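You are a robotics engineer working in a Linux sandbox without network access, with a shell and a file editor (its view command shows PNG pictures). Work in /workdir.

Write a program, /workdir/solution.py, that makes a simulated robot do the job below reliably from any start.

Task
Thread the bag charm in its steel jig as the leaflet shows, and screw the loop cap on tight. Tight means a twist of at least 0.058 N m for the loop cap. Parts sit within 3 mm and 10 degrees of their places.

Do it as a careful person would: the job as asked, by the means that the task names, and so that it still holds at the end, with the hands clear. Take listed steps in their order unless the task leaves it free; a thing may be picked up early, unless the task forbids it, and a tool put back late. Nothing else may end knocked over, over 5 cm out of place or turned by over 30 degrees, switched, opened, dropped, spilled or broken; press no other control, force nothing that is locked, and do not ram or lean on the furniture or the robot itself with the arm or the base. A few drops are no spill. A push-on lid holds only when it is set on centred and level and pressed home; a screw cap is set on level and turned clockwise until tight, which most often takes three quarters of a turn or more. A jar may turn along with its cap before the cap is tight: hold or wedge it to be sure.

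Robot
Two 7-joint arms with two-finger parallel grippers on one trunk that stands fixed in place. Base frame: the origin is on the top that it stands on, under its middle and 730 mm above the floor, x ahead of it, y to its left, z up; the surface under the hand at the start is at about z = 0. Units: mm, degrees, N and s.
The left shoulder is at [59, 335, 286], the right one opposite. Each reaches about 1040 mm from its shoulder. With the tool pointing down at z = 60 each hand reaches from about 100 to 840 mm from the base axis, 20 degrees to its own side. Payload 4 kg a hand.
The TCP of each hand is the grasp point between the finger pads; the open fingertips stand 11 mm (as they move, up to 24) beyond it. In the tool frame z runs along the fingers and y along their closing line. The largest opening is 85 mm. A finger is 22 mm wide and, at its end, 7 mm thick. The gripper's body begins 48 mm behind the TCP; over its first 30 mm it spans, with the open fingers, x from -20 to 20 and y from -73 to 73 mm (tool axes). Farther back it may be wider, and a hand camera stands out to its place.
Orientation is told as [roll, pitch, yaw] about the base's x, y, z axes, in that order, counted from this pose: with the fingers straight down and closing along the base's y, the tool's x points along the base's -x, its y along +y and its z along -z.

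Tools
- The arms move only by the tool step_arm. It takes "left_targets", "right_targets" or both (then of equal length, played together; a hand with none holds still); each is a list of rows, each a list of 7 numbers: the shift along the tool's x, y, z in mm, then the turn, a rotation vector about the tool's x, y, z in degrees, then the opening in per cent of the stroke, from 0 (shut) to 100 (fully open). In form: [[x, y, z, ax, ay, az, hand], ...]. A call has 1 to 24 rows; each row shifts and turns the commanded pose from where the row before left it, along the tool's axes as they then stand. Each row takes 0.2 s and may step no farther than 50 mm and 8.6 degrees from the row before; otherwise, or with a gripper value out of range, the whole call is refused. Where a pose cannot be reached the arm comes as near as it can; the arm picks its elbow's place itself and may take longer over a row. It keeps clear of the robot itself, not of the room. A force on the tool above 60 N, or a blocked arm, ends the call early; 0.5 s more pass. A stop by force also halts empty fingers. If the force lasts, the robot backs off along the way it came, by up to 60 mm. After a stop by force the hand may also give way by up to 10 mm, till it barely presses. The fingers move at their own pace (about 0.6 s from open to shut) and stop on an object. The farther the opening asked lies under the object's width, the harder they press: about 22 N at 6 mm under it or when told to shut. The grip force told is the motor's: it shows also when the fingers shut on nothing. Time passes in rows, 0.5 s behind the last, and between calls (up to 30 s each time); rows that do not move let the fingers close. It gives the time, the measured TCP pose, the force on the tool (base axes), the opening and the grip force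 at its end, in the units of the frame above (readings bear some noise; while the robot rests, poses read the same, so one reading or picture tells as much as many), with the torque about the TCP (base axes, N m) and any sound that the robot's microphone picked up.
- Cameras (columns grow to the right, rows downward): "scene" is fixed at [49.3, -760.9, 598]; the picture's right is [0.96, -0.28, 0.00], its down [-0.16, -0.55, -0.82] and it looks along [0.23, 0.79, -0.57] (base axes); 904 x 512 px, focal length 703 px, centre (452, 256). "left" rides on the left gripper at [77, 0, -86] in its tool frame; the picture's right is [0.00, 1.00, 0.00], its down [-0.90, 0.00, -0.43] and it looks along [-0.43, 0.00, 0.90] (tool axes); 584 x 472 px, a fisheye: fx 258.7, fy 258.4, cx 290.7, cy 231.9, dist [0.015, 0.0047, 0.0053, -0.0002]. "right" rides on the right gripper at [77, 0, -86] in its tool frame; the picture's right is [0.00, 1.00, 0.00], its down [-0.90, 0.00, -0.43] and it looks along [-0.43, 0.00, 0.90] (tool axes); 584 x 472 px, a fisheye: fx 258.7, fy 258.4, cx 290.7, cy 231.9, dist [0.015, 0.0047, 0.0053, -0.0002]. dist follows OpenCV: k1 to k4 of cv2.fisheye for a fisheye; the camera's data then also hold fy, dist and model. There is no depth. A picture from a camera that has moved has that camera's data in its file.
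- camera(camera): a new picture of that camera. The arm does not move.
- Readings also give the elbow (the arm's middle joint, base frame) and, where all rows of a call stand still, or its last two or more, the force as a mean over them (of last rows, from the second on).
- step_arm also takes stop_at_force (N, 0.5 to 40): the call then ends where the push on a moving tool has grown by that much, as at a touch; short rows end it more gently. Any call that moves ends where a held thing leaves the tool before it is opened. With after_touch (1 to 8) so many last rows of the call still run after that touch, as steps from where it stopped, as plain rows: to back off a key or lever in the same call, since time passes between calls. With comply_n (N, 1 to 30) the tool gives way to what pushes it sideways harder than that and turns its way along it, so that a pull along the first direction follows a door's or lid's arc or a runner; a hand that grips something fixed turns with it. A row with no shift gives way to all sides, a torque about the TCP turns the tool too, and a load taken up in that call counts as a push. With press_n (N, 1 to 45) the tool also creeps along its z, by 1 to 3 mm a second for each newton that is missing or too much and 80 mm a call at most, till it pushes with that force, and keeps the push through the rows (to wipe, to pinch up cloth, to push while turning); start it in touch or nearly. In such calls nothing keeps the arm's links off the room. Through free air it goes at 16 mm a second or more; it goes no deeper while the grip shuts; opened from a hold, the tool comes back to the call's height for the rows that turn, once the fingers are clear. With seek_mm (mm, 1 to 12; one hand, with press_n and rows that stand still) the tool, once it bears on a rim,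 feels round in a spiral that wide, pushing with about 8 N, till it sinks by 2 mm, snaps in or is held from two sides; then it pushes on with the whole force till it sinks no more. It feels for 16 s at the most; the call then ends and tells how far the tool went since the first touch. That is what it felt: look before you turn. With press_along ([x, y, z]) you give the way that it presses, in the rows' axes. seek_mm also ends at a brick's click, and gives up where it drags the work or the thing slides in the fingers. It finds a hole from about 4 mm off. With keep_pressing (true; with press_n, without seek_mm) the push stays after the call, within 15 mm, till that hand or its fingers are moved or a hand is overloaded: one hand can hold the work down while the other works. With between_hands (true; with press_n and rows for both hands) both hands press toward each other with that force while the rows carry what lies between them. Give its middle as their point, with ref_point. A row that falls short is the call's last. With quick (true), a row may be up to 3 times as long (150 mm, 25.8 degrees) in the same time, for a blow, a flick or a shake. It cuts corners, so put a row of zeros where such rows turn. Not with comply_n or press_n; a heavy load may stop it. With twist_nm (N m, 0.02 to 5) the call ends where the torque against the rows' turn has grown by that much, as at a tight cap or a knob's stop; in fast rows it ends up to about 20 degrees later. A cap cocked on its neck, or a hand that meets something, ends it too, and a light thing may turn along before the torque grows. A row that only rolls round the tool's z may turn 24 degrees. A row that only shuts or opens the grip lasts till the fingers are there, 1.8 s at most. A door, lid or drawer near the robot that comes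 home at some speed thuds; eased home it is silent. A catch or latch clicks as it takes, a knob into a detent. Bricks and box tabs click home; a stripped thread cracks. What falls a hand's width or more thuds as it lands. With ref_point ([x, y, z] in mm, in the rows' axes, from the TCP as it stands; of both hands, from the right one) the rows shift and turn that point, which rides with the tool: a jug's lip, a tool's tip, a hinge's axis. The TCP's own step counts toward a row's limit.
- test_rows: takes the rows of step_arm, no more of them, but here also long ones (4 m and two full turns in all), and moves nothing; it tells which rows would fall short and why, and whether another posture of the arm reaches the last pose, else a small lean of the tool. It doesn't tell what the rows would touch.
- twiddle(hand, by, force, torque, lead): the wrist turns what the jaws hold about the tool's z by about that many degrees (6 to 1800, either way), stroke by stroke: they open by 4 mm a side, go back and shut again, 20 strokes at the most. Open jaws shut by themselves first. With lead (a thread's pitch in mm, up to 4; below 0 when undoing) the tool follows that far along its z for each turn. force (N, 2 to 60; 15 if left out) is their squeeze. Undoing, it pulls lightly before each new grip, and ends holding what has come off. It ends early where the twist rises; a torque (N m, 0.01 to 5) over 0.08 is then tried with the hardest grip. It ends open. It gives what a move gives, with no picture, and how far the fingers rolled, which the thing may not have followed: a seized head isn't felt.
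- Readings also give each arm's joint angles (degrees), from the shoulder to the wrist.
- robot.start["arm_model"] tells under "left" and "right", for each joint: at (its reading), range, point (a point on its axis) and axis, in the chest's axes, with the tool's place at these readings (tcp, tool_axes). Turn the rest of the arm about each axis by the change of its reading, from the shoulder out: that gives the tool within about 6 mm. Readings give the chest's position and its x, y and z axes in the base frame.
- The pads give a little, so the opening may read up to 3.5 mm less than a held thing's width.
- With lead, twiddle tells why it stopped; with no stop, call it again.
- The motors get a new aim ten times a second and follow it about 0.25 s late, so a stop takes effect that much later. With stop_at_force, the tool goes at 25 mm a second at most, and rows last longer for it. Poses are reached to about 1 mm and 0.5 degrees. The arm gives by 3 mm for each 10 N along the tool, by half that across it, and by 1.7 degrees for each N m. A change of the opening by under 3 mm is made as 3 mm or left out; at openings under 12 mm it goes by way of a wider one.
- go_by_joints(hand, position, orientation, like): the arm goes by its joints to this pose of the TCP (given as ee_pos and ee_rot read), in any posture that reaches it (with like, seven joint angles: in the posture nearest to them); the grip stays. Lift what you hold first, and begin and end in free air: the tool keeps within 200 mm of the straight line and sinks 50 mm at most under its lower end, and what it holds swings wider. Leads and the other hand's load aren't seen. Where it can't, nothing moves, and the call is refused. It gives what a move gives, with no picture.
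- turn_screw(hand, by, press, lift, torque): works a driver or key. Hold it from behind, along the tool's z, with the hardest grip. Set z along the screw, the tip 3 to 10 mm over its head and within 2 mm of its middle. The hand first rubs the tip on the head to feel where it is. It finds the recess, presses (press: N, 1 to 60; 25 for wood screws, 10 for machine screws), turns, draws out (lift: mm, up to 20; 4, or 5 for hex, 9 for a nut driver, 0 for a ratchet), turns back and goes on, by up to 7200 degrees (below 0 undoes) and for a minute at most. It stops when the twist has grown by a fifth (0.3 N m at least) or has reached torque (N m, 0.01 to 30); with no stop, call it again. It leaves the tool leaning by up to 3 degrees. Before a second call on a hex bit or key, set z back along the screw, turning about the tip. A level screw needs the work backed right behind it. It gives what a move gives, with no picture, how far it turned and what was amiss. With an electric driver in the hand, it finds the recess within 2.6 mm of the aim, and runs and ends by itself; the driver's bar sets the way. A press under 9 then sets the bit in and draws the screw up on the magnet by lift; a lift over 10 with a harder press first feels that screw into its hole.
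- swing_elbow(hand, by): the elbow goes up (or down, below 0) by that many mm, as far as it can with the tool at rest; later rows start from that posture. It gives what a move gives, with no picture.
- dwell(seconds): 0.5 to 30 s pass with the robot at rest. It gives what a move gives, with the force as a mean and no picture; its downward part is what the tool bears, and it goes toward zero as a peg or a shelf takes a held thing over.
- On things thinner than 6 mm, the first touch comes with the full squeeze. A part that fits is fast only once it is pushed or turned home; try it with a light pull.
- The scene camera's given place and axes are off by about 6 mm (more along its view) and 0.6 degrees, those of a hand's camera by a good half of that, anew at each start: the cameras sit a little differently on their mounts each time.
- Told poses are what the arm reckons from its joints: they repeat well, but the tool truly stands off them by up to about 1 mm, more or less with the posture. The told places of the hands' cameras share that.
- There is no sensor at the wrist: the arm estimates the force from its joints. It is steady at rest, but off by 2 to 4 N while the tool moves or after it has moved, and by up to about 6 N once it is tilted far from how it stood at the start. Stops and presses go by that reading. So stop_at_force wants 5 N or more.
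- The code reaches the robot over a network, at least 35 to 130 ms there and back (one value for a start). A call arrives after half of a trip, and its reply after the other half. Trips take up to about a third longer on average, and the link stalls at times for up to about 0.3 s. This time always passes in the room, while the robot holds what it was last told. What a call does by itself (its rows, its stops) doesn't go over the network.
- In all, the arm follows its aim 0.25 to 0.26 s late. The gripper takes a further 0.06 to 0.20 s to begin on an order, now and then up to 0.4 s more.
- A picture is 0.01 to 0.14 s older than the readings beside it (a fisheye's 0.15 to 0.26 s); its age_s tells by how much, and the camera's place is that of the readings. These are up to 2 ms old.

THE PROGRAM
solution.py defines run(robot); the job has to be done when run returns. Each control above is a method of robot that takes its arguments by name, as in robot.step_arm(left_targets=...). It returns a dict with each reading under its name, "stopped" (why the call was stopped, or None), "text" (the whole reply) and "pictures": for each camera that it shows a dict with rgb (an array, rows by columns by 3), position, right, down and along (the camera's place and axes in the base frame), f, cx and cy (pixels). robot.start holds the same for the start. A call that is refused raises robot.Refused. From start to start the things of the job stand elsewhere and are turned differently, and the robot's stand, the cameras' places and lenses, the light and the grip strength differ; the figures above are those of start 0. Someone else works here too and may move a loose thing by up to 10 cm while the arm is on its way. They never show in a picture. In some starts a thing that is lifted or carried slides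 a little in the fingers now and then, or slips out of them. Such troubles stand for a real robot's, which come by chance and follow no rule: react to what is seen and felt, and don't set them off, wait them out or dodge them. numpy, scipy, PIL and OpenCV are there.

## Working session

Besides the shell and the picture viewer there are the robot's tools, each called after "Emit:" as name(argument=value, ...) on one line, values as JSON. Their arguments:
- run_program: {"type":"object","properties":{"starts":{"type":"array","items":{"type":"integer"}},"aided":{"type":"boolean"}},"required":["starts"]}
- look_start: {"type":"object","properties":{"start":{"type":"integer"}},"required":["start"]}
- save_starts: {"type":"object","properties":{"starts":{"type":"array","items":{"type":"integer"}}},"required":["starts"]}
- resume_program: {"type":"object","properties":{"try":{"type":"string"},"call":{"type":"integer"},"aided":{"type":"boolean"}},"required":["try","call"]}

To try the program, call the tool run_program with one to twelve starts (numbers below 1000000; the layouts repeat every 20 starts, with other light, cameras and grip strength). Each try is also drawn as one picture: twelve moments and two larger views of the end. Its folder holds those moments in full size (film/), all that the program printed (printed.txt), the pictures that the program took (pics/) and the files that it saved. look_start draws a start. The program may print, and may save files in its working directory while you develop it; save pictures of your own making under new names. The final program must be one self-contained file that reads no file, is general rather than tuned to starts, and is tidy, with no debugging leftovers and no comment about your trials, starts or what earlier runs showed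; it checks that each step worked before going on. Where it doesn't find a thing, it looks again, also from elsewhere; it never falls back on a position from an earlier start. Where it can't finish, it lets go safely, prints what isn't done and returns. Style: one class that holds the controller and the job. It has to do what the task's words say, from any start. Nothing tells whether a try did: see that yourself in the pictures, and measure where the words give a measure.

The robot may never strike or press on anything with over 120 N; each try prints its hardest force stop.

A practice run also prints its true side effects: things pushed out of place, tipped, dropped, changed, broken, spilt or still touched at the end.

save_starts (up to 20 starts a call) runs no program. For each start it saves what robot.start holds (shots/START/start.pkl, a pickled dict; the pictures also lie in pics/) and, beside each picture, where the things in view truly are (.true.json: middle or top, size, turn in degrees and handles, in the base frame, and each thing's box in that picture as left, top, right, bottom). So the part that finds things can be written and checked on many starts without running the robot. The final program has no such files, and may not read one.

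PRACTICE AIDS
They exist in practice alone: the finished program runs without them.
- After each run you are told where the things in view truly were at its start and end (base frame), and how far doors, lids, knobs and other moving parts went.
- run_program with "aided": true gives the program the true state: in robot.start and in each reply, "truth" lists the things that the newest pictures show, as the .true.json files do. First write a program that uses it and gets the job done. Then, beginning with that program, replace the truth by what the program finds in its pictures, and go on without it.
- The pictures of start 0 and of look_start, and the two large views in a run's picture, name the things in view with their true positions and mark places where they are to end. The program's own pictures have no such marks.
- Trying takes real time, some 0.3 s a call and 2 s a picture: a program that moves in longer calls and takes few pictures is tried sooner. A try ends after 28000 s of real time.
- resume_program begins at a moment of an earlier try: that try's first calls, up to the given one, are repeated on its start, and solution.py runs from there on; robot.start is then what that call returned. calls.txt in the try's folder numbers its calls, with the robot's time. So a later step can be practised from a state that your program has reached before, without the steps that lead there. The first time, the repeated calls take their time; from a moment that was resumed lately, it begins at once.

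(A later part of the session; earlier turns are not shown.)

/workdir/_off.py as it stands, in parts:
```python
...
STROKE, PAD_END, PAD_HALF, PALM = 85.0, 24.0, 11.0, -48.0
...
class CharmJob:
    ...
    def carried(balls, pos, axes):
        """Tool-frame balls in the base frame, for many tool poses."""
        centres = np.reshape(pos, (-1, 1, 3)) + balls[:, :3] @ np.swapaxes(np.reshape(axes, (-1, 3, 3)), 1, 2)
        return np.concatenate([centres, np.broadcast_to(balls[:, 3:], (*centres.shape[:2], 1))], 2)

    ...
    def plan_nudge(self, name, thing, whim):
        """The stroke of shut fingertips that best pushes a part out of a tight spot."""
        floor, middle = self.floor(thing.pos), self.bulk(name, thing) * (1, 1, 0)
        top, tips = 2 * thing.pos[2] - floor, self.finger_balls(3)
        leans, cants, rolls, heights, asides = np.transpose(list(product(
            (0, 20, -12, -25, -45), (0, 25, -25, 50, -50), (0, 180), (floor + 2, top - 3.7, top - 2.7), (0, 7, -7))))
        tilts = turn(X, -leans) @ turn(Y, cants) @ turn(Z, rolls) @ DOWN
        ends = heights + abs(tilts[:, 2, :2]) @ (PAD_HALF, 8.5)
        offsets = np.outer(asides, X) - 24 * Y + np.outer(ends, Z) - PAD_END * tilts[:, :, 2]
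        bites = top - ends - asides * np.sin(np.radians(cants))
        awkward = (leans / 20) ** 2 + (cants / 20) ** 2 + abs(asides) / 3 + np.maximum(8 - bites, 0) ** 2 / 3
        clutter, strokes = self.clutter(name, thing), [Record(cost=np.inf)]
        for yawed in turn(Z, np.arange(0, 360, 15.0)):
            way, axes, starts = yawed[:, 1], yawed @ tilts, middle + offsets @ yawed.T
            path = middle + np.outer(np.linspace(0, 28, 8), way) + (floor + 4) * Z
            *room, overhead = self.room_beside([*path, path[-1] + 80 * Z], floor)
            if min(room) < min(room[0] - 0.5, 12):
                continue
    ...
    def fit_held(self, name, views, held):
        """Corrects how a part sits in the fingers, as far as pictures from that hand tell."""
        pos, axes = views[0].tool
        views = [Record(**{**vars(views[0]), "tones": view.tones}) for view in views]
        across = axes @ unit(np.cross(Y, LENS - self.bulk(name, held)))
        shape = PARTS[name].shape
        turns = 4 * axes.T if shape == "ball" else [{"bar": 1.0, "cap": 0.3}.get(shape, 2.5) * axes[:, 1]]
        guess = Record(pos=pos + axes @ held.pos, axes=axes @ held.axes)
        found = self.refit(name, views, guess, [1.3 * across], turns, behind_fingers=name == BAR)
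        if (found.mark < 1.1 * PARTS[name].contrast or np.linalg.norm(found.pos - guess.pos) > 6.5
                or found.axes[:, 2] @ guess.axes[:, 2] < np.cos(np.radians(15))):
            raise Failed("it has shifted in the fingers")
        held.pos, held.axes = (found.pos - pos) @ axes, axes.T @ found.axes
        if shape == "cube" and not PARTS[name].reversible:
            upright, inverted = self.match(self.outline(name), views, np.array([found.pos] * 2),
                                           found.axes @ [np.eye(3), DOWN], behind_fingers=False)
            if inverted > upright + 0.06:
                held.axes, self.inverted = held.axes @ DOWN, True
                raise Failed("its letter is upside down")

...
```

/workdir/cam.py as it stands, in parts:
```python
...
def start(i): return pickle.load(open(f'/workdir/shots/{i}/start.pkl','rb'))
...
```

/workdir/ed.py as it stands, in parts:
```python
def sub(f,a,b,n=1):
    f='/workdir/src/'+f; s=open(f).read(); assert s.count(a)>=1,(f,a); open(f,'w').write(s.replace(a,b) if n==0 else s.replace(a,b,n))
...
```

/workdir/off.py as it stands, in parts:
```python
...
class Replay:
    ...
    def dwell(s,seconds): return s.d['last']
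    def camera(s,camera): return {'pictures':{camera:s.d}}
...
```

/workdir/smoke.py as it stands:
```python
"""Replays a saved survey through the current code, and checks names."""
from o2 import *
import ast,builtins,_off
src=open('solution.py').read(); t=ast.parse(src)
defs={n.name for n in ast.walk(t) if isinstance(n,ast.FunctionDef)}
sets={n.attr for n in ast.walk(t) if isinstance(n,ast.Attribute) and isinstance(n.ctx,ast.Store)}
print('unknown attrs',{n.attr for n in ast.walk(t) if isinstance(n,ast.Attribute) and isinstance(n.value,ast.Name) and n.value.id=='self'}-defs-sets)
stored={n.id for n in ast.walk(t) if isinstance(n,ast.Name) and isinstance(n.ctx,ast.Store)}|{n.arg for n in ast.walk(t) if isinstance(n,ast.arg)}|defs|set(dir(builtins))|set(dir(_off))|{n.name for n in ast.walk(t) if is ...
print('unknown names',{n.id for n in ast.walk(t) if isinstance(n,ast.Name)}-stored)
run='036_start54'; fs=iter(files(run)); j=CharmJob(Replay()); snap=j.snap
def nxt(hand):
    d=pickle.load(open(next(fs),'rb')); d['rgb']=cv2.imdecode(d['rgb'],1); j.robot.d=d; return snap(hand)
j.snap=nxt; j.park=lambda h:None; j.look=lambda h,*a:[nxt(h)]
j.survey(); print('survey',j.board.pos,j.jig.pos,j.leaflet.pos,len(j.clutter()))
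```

```bash
cd /workdir && cat ft3.py; echo ------; cat o2.py; echo ------; cat src/foot.py; echo -----; cat mk.sh; echo ----; cat ud2.py; echo ----; cat ed.py
```

```text
from o2 import *
K=int(sys.argv[1])
run=['042_start54','042_start75'][K]
j=job(run,num(files(run)[11])); j.state=pickle.load(open(files(run)[1],'rb'))['last']; j.done=[BAR]; j.bar=j.bar_in_jig()
rng=np.random.default_rng(K)
for a in range(-10*K,121,20):
  for name in ('teal bead','brass cube'):
    s=1 if K==0 else -1
    r=54.5 if name=='teal bead' else 56
    th=Record(pos=turn(Z,float(s*a))@(r,0,8.5 if name=='teal bead' else 7),axes=Rotation.random(random_state=rng).as_matrix() if name=='teal bead' else turn(Z,rng.uniform(0,90)))
    log=[]
    for step in range(7):
        g=j.plan_pick(name,th,HANDS,0)
        if g.cost<SHAKY: log.append('GRASP %.0f'%g.cost); break
        n=j.plan_nudge(name,th,0)
        if np.isfinite(n.cost): th.pos=th.pos+0.7*n.way; log.append('nudge%s(%.0f) %s'%('*'*int(np.isfinite(g.cost)),n.cost,th.pos[:2].round()))
        elif np.isfinite(g.cost): th.pos=th.pos-40*g.axes[:,2]*(1,1,0); log.append('drag %s'%th.pos[:2].round())
        else: log.append('STUCK'); break
    print(s*a,name,*log,flush=True)
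------
import os,glob,pickle,numpy as np,cv2,sys,time
np.set_printoptions(precision=2,suppress=True,linewidth=220)
open('/workdir/_off.py','w').write(''.join(open(f).read() for f in sorted(glob.glob('/workdir/src/[0-4]*.py'))))
from _off import *
from cam import tile
class Replay:
    start=pickle.load(open('/workdir/shots/0/start.pkl','rb'))
    def dwell(s,seconds): return s.d['last']
    def camera(s,camera): return {'pictures':{camera:s.d}}
def files(run,pat='*'): return sorted(glob.glob(f'/workdir/runs/{run}/p[0-9]*_{pat}.pkl'))
def num(f): return int(os.path.basename(f)[1:5])
def at(run,n):
    return [f for f in files(run) if num(f)<=n][-1]
def view(j,f):
    d=pickle.load(open(f,'rb')); d['rgb']=cv2.imdecode(d['rgb'],1); j.robot.d=d
    v=j.snap(d['cam']); v.tag=d['tag']; v.rgb=d['rgb'][...,::-1].copy(); v.T={t['name']:t for t in d['truth'] or []}; v.n=num(f); v.d=d; return v
def job(run,n):
    j=CharmJob(Replay()); d=pickle.load(open(at(run,n),'rb'))
    for k,x in d['job'].items(): setattr(j,k,Record(**x) if k in ('board','jig','bar','leaflet') and x else x)
    j.state=d['last']
    if 'threaded' in d['job']: j.done=[BAR]+j.threaded
    if j.jig:
        j.lay_out_map(); j.remember(view(j,at(run,n)))
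    return j
def get(run,*ns):
    j=job(run,ns[-1]); return j,[view(j,at(run,n)) for n in ns]
def crop(j,v,at,size=60,k=4,name=None,f=None):
    m=j.project(v,np.asarray(at,float)); u,w=int(m[0])-size//2,int(m[1])-size//2
    im=cv2.getRectSubPix(v.rgb,(size,size),(u+size/2-.5,w+size/2-.5)); im=cv2.resize((255*(im/255)**.75).astype(np.uint8),None,fx=k,fy=k,interpolation=cv2.INTER_CUBIC)
    if f is not None:
        o=j.outline(name); s=unit((v.eye-f.pos-f.axes@o[:,:3].mean(0))@f.axes); e,wt=j.evidence(o,v,f.pos[None],f.axes[None],behind_fingers=False)
        P=f.pos+(o[:,:3]+unit(np.cross(o[:,3:6],s))*o[:,12:13])@f.axes.T
        for q,a in zip((j.project(v,P)-[u,w]+.5)*k-.5,wt[0]):
            if a>0.3 and 0<=q.min() and q.max()<size*k-1: im[int(round(q[1])),int(round(q[0]))]=(0,255,0)
    cv2.putText(im,str(v.n),(2,12),0,0.45,(0,255,255))
    return im
def fixleaf(j,run):
    fs=files(run)[:10]; k=job(run,num(files(run)[11])); k.find_leaflet([view(k,f) for f in fs]); j.leaflet=k.leaflet
def replay_map(run,upto):
    """The map as the job would have had it at that call, and the truth then."""
    j=job(run,num(files(run)[11])); fixleaf(j,run); j.lay_out_map(); T={}; prev=None
    for f in files(run):
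        if num(f)>upto: break
        v=view(j,f); T.update(v.T)
        if v.d['job']['jig']:
            for k in ('jig','bar'): x=v.d['job'][k]; setattr(j,k,Record(**x) if x else None)
            j.done=v.d['job']['done']; j.lens=v.d['job']['lens']
            if v.tag=='look_around' and prev!='look_around': j.fade_map(0.1)
        if v.tag=='note_place': pass
        if v.tag in ('survey','look_around','look_closely','note_place'): j.remember(v)
        prev=v.tag
    return j,T
------

class Stress(Dev):
    did = ()
    def pick(self, name, thing, grasp):
        held = super().pick(name, thing, grasp)
        if held and name not in self.did and name not in (BAR, 'copper cube', 'wooden bead') and (name != 'aluminium cube' or self.board.pos[0] < 280):
            self.did += (name,); hand = grasp.hand
            g = np.random.default_rng(int(abs(self.board.pos[0] * 1000)) + len(self.did))
            for _ in range(30):
                a = g.uniform(-65, 65); out = turn(Z, a) @ X; r = PARTS[name].width / 2
                A = np.array([turn(Z, a) @ turn(Y, b) @ turn(Z, c) @ DOWN for b in (0., 10., 20., 30.) for c in (0., 180.)])
                p = 105 * out + (r + 9) * Z
                B = np.array([turn(Z, a) @ turn(Y, 55.) @ turn(Z, c) @ DOWN for c in (0., 180.)])
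                end = (46 + 2 * r + 4) * out + 12 * Z - PAD_END * B[:, :, 2]
                cost = self.rate_poses(hand, p - A @ held.pos, A, self.gap(hand) + 6, fingers=False) + 20 * (1 + A[:, 2, 2])
                c2 = self.rate_poses(hand, end, B, 3, fingers=False) + self.rate_poses(hand, end + 65 * out, B, 3, fingers=False)
                if np.isfinite(cost.min() + c2.min()) and self.floor(150 * out) == 0: break
            else: return held
            pos, axes = self.easiest(hand, p - A @ held.pos - 30 * A[:, :, 2], A, cost)
            self.travel(hand, pos, axes); self.shift(hand, 30 * axes[:, 2], step=4); self.shift(hand, -10 * Z, step=2, stop_at_force=6)
            self.let_go(hand); self.set_grip(hand, 3)
            pos, axes = end[c2.argmin()], B[c2.argmin()]
            self.travel(hand, pos + 65 * out + 30 * Z, axes); self.shift(hand, -30 * Z, step=4); self.shift(hand, -65 * out, step=3, stop_at_force=6)
            self.shift(hand, -45 * axes[:, 2])
            self.log('  SETDOWN PLACED', a, self.tr(name))
            raise Failed('placed')
        return held
    def tighten_cap(self, hand): raise Lost('enough')
Dev = Stress
-----
cd /workdir; cat src/[0-4]*.py src/dev.py > solution.py; python3 -m py_compile solution.py
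----
from o2 import *
K=int(sys.argv[1]); hs=sorted(glob.glob('runs/0[34]*/h[0-9]*.pkl')); ims=[]
for h in hs[K::2]:
    name,ns,held=pickle.load(open(h,'rb'))
    if name not in ('aluminium cube','brass cube'): continue
    run=h.split('/')[1]
    if not files(run): continue
    try:
        j=CharmJob(Replay()); d=pickle.load(open(at(run,ns[-1]),'rb')); j.lens=d['job']['lens']; j.state=d['last']
        vs=[view(j,at(run,n)) for n in ns]
    except Exception as e: continue
    if name not in vs[0].T: continue
    pos,axes=vs[0].tool; views=[Record(**{**vars(vs[0]),'tones':v.tones}) for v in vs]; held=Record(**held)
    across=axes@unit(np.cross(Y,LENS-held.pos)); g=Record(pos=pos+axes@held.pos,axes=axes@held.axes)
    f=j.refit(name,views,g,[1.3*across],[2.5*axes[:,1]],behind_fingers=False)
    m=j.match(j.outline(name),views,np.array([f.pos]*2),np.array([f.axes,f.axes@DOWN]),behind_fingers=False)
    f2=j.refit(name,views,Record(pos=g.pos,axes=g.axes@DOWN),[1.3*across],[2.5*axes[:,1]],behind_fingers=False)
    s=unit(LENS-held.pos)@held.axes
    print(name[:3],'%.2f %.2f m %.2f'%(m[0]-m[1],f.mark-f2.mark,f.mark),'facing %.2f'%abs(s[:2]).max(),'tilt',vs[0].T[name]['tilt'],run,ns[0],flush=True)
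----

def sub(f,a,b,n=1):
    f='/workdir/src/'+f; s=open(f).read(); assert s.count(a)>=1,(f,a); open(f,'w').write(s.replace(a,b) if n==0 else s.replace(a,b,n))
def between(f,a,b,new):
    f='/workdir/src/'+f; s=open(f).read(); i=s.index(a); k=s.index(b,i+1) if b else len(s); open(f,'w').write(s[:i]+new+s[k:])
H,M,S,F,D,P,J='00_head.py','10_motion.py','20_sight.py','21_fit.py','22_find.py','30_plan.py','40_job.py'
```

```bash
cd /workdir && sed -n 110,119p runs/049_start148/calls.txt | cut -c1-600; echo; sed -n 158,166p runs/049_start148/calls.txt | cut -c1-600; echo; sed -n 109,118p runs/049_start147/calls.txt | cut -c1-600; cat src/dev.py | head -70
```

```text
110 245.2 s go_by_joints
111 253.5 s go_by_joints
112 256.8 s step_arm
113 259.3 s go_by_joints
114 261.7 s go_by_joints
115 262.7 s step_arm
116 264.7 s step_arm
117 265.5 s step_arm
118 266.6 s step_arm
119 268.0 s step_arm

158 366.9 s go_by_joints
159 375.3 s go_by_joints
160 379.3 s step_arm
161 383.1 s go_by_joints
162 384.1 s step_arm
163 386.2 s step_arm
164 386.9 s step_arm
165 387.9 s step_arm
166 389.2 s step_arm

109 227.6 s go_by_joints
110 236.7 s go_by_joints
111 240.2 s step_arm
112 246.9 s go_by_joints
113 248.2 s go_by_joints
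114 249.2 s step_arm
115 251.4 s step_arm
116 252.1 s step_arm
117 253.3 s step_arm
118 254.8 s step_arm


import contextlib, pickle, time, traceback


class Spy:
    def __init__(self, robot):
        self.r = robot; self.start = robot.start; self.Refused = robot.Refused; self.T = {}; self.n = 0; self.fresh = set()
        self.upd(robot.start); self.last = robot.start; self.cpu = time.process_time()

    def why(self, kw):
        j, h = self.job, kw['hand']; q0 = j.joints(h); g = j.gap(h)
        B = j.arm_balls(h, np.linspace(q0, kw['like'], 60), np.concatenate([j.hand_balls(g), j.finger_balls(g)])); c = j.clearance(h, B)
        return 'stand %.0f column %.0f %.0f other %.0f' % (c[:, :11].min(), *c[:, -3:].min(0)) + ' %s %s %s' % (h, q0.round(), np.round(kw['like']))

    def upd(self, r):
        self.fresh = {t['name'] for t in r.get('truth') or []}
        for t in r.get('truth') or []: self.T[t['name']] = t

    def __getattr__(self, k):
        def call(**kw):
            cpu = time.process_time() - self.cpu
            try: r = getattr(self.r, k)(**kw)
            except self.Refused as e: print('   REFUSED', self.n, self.why(kw)); raise
            self.n += 1; self.upd(r)
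            if k == 'go_by_joints':
                key = kw['hand'] + '_joint angles'; dq = abs(np.subtract(r[key], self.last[key])).max(); dt = r['time_s'] - self.last['time_s'] - cpu
                if dt > dq / 20 + 2.7: print('   SLOW', self.n, '%.0f deg %.1f s' % (dq, dt), 'cpu %.1f' % cpu, self.why(kw))
            if 'left_joint angles' in r: self.last = r; self.cpu = time.process_time()
            if k == 'camera': self.pic = r
            st = r.get('stopped')
            if st and 'as much as was asked' not in st: print('   STOP', self.n, k, st[:120])
            if r.get('heard'): print('   HEARD', self.n, r['heard'])
            if k == 'twiddle' and st: print('   twiddle', self.n, [l for l in r['text'].splitlines() if not l.startswith(('left', 'right', 'chest', 'time'))], r[kw['hand'] + '_joint angles'])
            return r
        return call


class Dev(CharmJob):
    KEEP = True

    def log(self, *a):
        print('%d %.0f' % (self.robot.n, self.state['time_s']), *a)

    def tr(self, name):
        t = self.robot.T.get(name)
        if not t: return None, ''
        c = np.array(t['centre']); y = np.radians(t['yaw'])
        if name == CAP and t['tilt'] < 45: c = c - 6 * Z
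        return c, '%sT yaw %d tilt %d' % ('' if name in self.robot.fresh else 'old', t['yaw'], t['tilt'])

    def desc(self, name, f):
        c, s = self.tr(name)
        if name == CAP and c is not None and abs(f.axes[2, 2]) < 0.7: c = c - 6 * f.axes[:, 2]
        return '%s m %.2f tilt %.0f yaw %.0f err %s %s' % (f.pos, getattr(f, 'mark', 0), np.degrees(np.arccos(np.clip(f.axes[2, 2], -1, 1))), heading(f.axes[:, 0]), None if c is None else f.pos - c, s)

    def snap(self, hand):
        v = super().snap(hand); v.n = self.robot.n
        if self.KEEP:
            r = self.robot.pic; d = dict(r['pictures'][hand]); d['truth'] = r.get('truth'); d['cam'] = hand
            d['tag'] = [f.name for f in traceback.extract_stack() if f.name not in ('snap', 'look', '<listcomp>', 'wrapped')][-1]
            d['last'] = {k: x for k, x in self.state.items() if k not in ('pictures', 'truth')}
            d['job'] = {k: (vars(x) if isinstance(x, Record) else x) for k, x in vars(self).items() if k in ('lens', 'board', 'jig', 'bar', 'leaflet', 'table_hue', 'done', 'equations', 'aim', 'opening')}
            d['rgb'] = cv2.imencode('.png', np.asarray(d['rgb']))[1]
            pickle.dump(d, open(f'p{v.n:04d}_{d["tag"]}.pkl', 'wb'))
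        return v

    def survey(self):
        super().survey(); self.log('survey board', self.board.pos, 'jig', self.jig.pos, '%.2f' % self.jig.mark, [self.lens[h][6:8] for h in HANDS])
```

```bash
cd /workdir && cat > solution.py <<'E'
import numpy as np
def run(robot):
    print(robot.start['text'])
    robot.camera(camera='right'); robot.camera(camera='scene'); robot.camera(camera='left')
    print(robot.dwell(seconds=1)['text'])
    print(robot.test_rows(right_targets=[[0,0,3,0,0,0,3.5]]*4)['text'])
E
```

```text
(no output)
```

Emit:
resume_program(try="049_start148", call=116, aided=true)

```text
start 148: the program ran to its end; ended at 267 s after 5 calls; force stops 0; side effects: bead y is still touched; picture: runs/050_start148/film.png
truly, at the start (base frame, mm): charm bar middle [278.0, 166.0, 72.0], turned -90.0 degrees; wooden bead middle [101.0, 51.0, 17.0], turned -49.0 degrees; aluminium cube middle [145.0, 246.0, 7.0], turned 135.0 degrees; copper cube middle [34.0, 92.0, 7.0], turned -156.0 degrees; brass cube middle [161.0, -215.0, 7.0], turned 44.0 degrees; pink bead middle [196.0, 257.0, 5.0], turned -108.0 degrees; teal bead middle [125.0, 159.0, 17.0], turned 103.0 degrees; loop cap middle [64.0, -173.0, 7.0], turned -19.0 degrees; leaflet middle [453.0, 49.0, 133.0], turned -83.0 degrees; beading jig middle [186.0, 41.0, 23.0], turned -90.0 degrees; black work board middle [206.0, 41.0, 12.0], turned -90.0 degrees; white bead middle [206.0, -114.0, 14.0], turned -90.0 degrees; purple bead middle [144.0, -54.0, 17.0], turned -90.0 degrees
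truly, at the end (base frame, mm): charm bar middle [186.0, 41.0, 84.0], turned -90.0 degrees; wooden bead middle [186.0, 42.0, 65.0], turned -25.0 degrees; aluminium cube middle [144.0, 247.0, 7.0], turned 135.0 degrees; copper cube middle [34.0, 92.0, 7.0], turned -156.0 degrees; brass cube middle [161.0, -215.0, 7.0], turned 44.0 degrees; pink bead middle [196.0, 257.0, 5.0], turned -108.0 degrees; teal bead middle [125.0, 159.0, 17.0], turned 103.0 degrees; loop cap middle [64.0, -173.0, 7.0], turned -19.0 degrees; beading jig middle [186.0, 41.0, 23.0], turned -90.0 degrees; black work board middle [206.0, 41.0, 12.0], turned -90.0 degrees; purple bead middle [144.0, -54.0, 17.0], turned -90.0 degrees; white bead middle [206.0, -114.0, 14.0], turned -90.0 degrees; leaflet middle [453.0, 49.0, 133.0], turned -83.0 degrees
time_s: 264.7
left_ee_pos: [390.0, 324.9, 509.9]
left_ee_rot: [-0.1, 10.0, -179.9]
left_ft_force: [1.0, 0.2, 0.4]
left_ft_torque: [0.06, 0.18, 0.11]
left_finger_gap: 85.1
left_grasp_force: 0.1
left_joint angles: [-5.5, -2.3, -5.9, 72.1, -0.1, 100.2, -0.6]
left_elbow: [42.0, 334.0, 705.9]
right_ee_pos: [131.3, 246.1, 35.5]
right_ee_rot: [-20.1, 0.0, -90.0]
right_ft_force: [0.3, 0.1, 1.6]
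right_ft_torque: [-0.05, 0.08, 0.07]
right_finger_gap: 3.4
right_grasp_force: 0.0
right_joint angles: [71.4, 57.0, -2.7, 70.2, -19.5, 60.4, 27.8]
right_elbow: [177.1, 2.0, 515.2]
right joints allow a turn about the tool's z of: [230.0, -20.0]
chest position: [-0.0, 0.2, 285.9]
chest axes: [[1.0, 0.0, 0.0], [0.0, 1.0, 0.0], [0.0, 0.0, 1.0]]
stopped in row 7 (right hand): the force on the tool changed by as much as was asked; the commanded pose now lies on the row's line, as far along as the tool got
time_s: 266.5
left_ee_pos: [390.0, 324.9, 509.9]
left_ee_rot: [-0.1, 10.0, -179.9]
left_ft_force: [0.9, 0.1, 0.4]
left_mean force: [0.89, 0.14, 0.41]
left_ft_torque: [0.06, 0.16, 0.1]
left_finger_gap: 85.1
left_grasp_force: 0.1
left_joint angles: [-5.5, -2.3, -5.9, 72.1, -0.1, 100.2, -0.6]
left_elbow: [42.0, 334.0, 705.9]
right_ee_pos: [132.5, 245.6, 35.4]
right_ee_rot: [-20.1, 0.0, -90.0]
right_ft_force: [0.5, 0.4, 0.5]
right_mean force: [0.36, 0.27, 0.7]
right_ft_torque: [-0.12, 0.03, 0.08]
right_finger_gap: 3.4
right_grasp_force: 0.0
right_joint angles: [71.3, 56.9, -2.7, 70.3, -19.5, 60.4, 27.9]
right_elbow: [177.8, 2.1, 516.0]
chest position: [-0.0, 0.2, 285.9]
chest axes: [[1.0, 0.0, 0.0], [0.0, 1.0, 0.0], [0.0, 0.0, 1.0]]
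every row is in reach
```

```bash
cd /workdir && ls runs/050_start148/pics | tail; python3 -c "
import cv2,glob,numpy as np
f=sorted(glob.glob('runs/050_start148/pics/*right.png'))[-1]; a=cv2.imread(f); a=cv2.resize(a[130:330,190:390],None,fx=4,fy=4,interpolation=cv2.INTER_CUBIC); cv2.imwrite('v.png',a)"
```

```text
146_right.json
146_right.png
147_scene.json
147_scene.png
148_left.json
148_left.png
```

View /workdir/v.png

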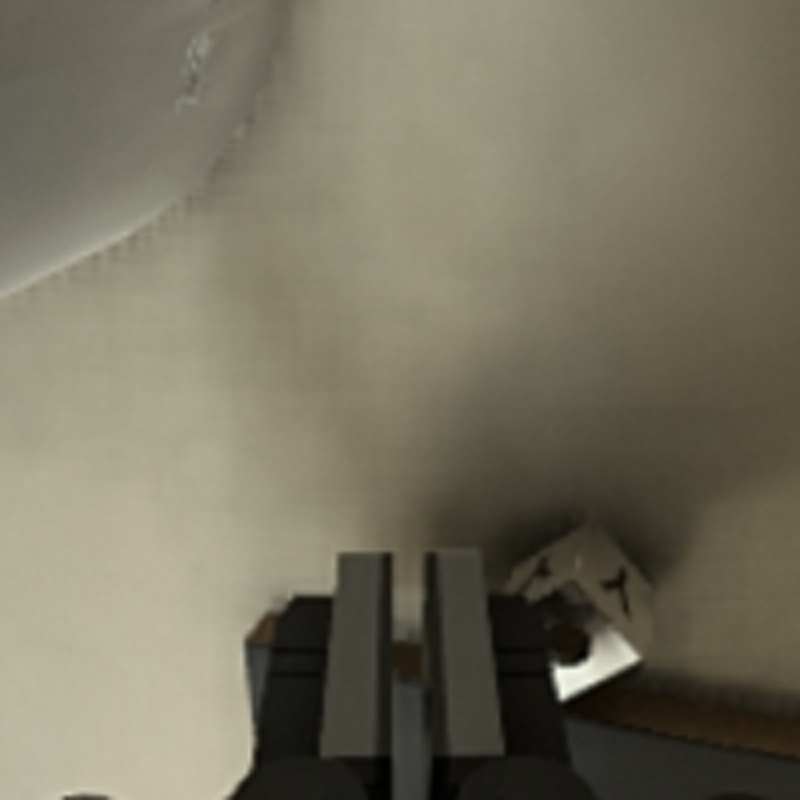

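```bash
cd /workdir && cat > e.py <<'E'
from ed import *
sub(P,"""        offsets = np.outer(asides, X) - 24 * Y + np.outer(ends, Z) - PAD_END * tilts[:, :, 2]
""","""        offsets = np.outer(asides, X) + np.outer(ends, Z) - PAD_END * tilts[:, :, 2]
        # The stroke starts with all of the fingers that is lower than the part's top still behind the part.
        _, ahead, up, radii = self.carried(tips, offsets, tilts).T
        sections = radii ** 2 - np.maximum(up - top - 1, 0) ** 2
        offsets[:, 1] -= 14 + (ahead + np.sqrt(abs(sections))).max(0, initial=10, where=sections >= 0)
""")
E
python3 e.py && (python3 ft3.py 0 > a0.txt 2>&1 & sleep 2; python3 ft3.py 1 > a1.txt 2>&1; wait); cat a0.txt a1.txt
```

```text
0 teal bead nudge*(7) [54. 27.] nudge*(-1) [73.  8.] GRASP 12
0 brass cube nudge*(17) [63. 26.] nudge*(1) [82.  7.] nudge(-1) [82. 33.] nudge(9) [63. 52.] GRASP 4
20 teal bead nudge(8) [65. -4.] GRASP 28
20 brass cube nudge(19) [66. -4.] GRASP 8
40 teal bead nudge*(-2) [65. 22.] GRASP 14
40 brass cube nudge*(2) [66. 23.] nudge*(0) [79. -0.] GRASP 13
60 teal bead nudge*(-2) [ 4. 60.] nudge*(-5) [-21.  67.] GRASP 23
60 brass cube nudge*(-0) [ 5. 62.] nudge*(-4) [-21.  69.] nudge*(-0) [ 5. 62.] nudge*(-4) [-21.  69.] nudge*(0) [ 5. 62.] nudge*(-5) [-21.  69.] nudge*(-0) [ 5. 62.]
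80 teal bead nudge(-3) [-14.  67.] GRASP 15
80 brass cube nudge(0) [-13.  68.] nudge(-1) [12. 62.] nudge(-9) [-11.  75.] nudge(-6) [-34.  88.] GRASP 3
100 teal bead STUCK
100 brass cube nudge(11) [-35.  62.] nudge(5) [-54.  43.] STUCK
120 teal bead STUCK
120 brass cube STUCK
10 teal bead nudge*(8) [ 61. -16.] nudge*(-5) [ 61. -43.] GRASP 11
10 brass cube nudge*(10) [ 62. -16.] nudge*(-1) [ 62. -43.] GRASP 4
-10 teal bead nudge*(5) [ 54. -36.] GRASP 25
-10 brass cube nudge*(12) [ 55. -36.] nudge(-6) [ 78. -23.] nudge*(-10) [ 78. -50.] GRASP 5
-30 teal bead nudge(4) [60. -4.] nudge*(-1) [ 60. -31.] GRASP 20
-30 brass cube nudge*(10) [62. -5.] nudge*(2) [ 62. -32.] GRASP 6
-50 teal bead nudge*(-1) [ 58. -28.] GRASP 27
-50 brass cube nudge(2) [ 59. -30.] nudge*(-4) [ 78. -11.] GRASP 8
-70 teal bead nudge(2) [ 44. -44.] GRASP 18
-70 brass cube nudge(8) [ -4. -66.] GRASP 3
-90 teal bead nudge(9) [-26. -61.] nudge(11) [-52. -61.] nudge(8) [-27. -54.] nudge(22) [-53. -54.] nudge(17) [-80. -54.] nudge(15) [-54. -48.] nudge(30) [-81. -48.]
-90 brass cube nudge(16) [-26. -63.] nudge(13) [-45. -44.] STUCK
-110 teal bead nudge(24) [-45. -51.] nudge(21) [-68. -38.] STUCK
-110 brass cube nudge(36) [-46. -53.] nudge(22) [-69. -39.] STUCK
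```

```bash
cd /workdir && (python3 ud2.py 0 > a0.txt 2>&1 & sleep 2; python3 ud2.py 1 > a1.txt 2>&1; wait); cat a0.txt a1.txt | sort -k2 -g | awk 'NR<=40'; cat a0.txt a1.txt | wc -l
```

```text
alu -0.34 -0.34 m 1.66 facing 0.59 tilt 180 038_start58 353
alu -0.32 -0.36 m 1.76 facing 0.60 tilt 180 048_start58 212
alu -0.29 -0.30 m 1.45 facing 0.60 tilt 180 048_start54 626
alu -0.21 -0.23 m 1.24 facing 0.54 tilt 180 038_start54 464
alu -0.21 -0.24 m 1.41 facing 0.59 tilt 179 048_start60 254
alu -0.13 -0.14 m 1.25 facing 0.49 tilt 180 048_start61 298
bra -0.12 -0.12 m 2.14 facing 0.59 tilt 180 048_start58 612
bra -0.12 -0.12 m 2.15 facing 0.60 tilt 180 048_start60 590
bra -0.10 -0.11 m 2.03 facing 0.60 tilt 179 048_start61 690
bra -0.04 -0.04 m 1.48 facing 0.38 tilt 180 048_start54 1025
alu -0.00 -0.00 m 2.11 facing 0.20 tilt 0 042_start75 285
alu -0.00 -0.00 m 2.24 facing 0.20 tilt 0 042_start68 1577
alu -0.00 -0.00 m 2.26 facing 0.18 tilt 1 036_start53 141
alu -0.00 -0.00 m 2.37 facing 0.18 tilt 1 048_start60 419
alu -0.00 -0.00 m 2.48 facing 0.19 tilt 0 042_start73 307
alu -0.00 -0.00 m 2.49 facing 0.12 tilt 2 034_start48 135
alu -0.00 -0.00 m 2.65 facing 0.14 tilt 0 046_start56 209
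alu 0.00 -0.00 m 2.36 facing 0.21 tilt 0 039_start65 443
alu 0.00 -0.00 m 2.37 facing 0.18 tilt 2 045_start53 142
alu 0.00 -0.00 m 2.44 facing 0.21 tilt 0 042_start54 800
alu 0.00 0.00 m 2.37 facing 0.00 tilt 12 036_start53 153
alu 0.00 0.00 m 2.40 facing 0.19 tilt 1 046_start53 142
alu 0.00 0.00 m 2.43 facing 0.00 tilt 13 034_start43 318
alu 0.00 0.00 m 2.49 facing 0.19 tilt 1 042_start64 364
alu 0.00 0.00 m 2.62 facing 0.22 tilt 0 034_start43 306
alu 0.00 0.00 m 2.69 facing 0.00 tilt 12 042_start54 812
bra -0.00 -0.00 m 2.32 facing 0.19 tilt 3 046_start56 745
bra -0.00 -0.00 m 2.55 facing 0.01 tilt 13 036_start55 304
bra -0.00 -0.00 m 2.61 facing 0.20 tilt 1 036_start55 292
bra -0.00 -0.00 m 2.70 facing 0.14 tilt 1 046_start57 349
bra -0.00 -0.00 m 2.75 facing 0.13 tilt 0 031_start21 301
bra -0.00 0.00 m 2.49 facing 0.20 tilt 0 048_start60 711
bra 0.00 -0.00 m 2.40 facing 0.07 tilt 2 046_start53 332
bra 0.00 -0.00 m 2.62 facing 0.12 tilt 1 042_start64 659
bra 0.00 -0.01 m 2.38 facing 0.24 tilt 3 042_start68 2231
bra 0.00 0.00 m 2.70 facing 0.14 tilt 0 034_start41 340
bra 0.00 0.00 m 2.76 facing 0.20 tilt 0 034_start49 292
bra 0.00 0.01 m 2.51 facing 0.14 tilt 0 042_start69 722
alu 0.01 -0.02 m 1.33 facing 0.76 tilt 1 036_start62 115
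bra 0.01 -0.01 m 2.73 facing 0.22 tilt 1 042_start73 532
140
```

```bash
cd /workdir && cat > e.py <<'E'
from ed import *
sub(J,"if inverted > upright + 0.06:","if inverted > upright + 0.03:")
E
python3 e.py && cat src/[0-5]*.py > solution.py && python3 smoke.py; awk 'length>120' solution.py; wc -l solution.py; grep -n "truth\|open(\|pickle" solution.py
```

```text
unknown attrs set()
unknown names set()
survey [205.8   41.87   0.  ] [185.87  41.98   0.  ] [365.11  91.05   0.  ] 10
1592 solution.py
```

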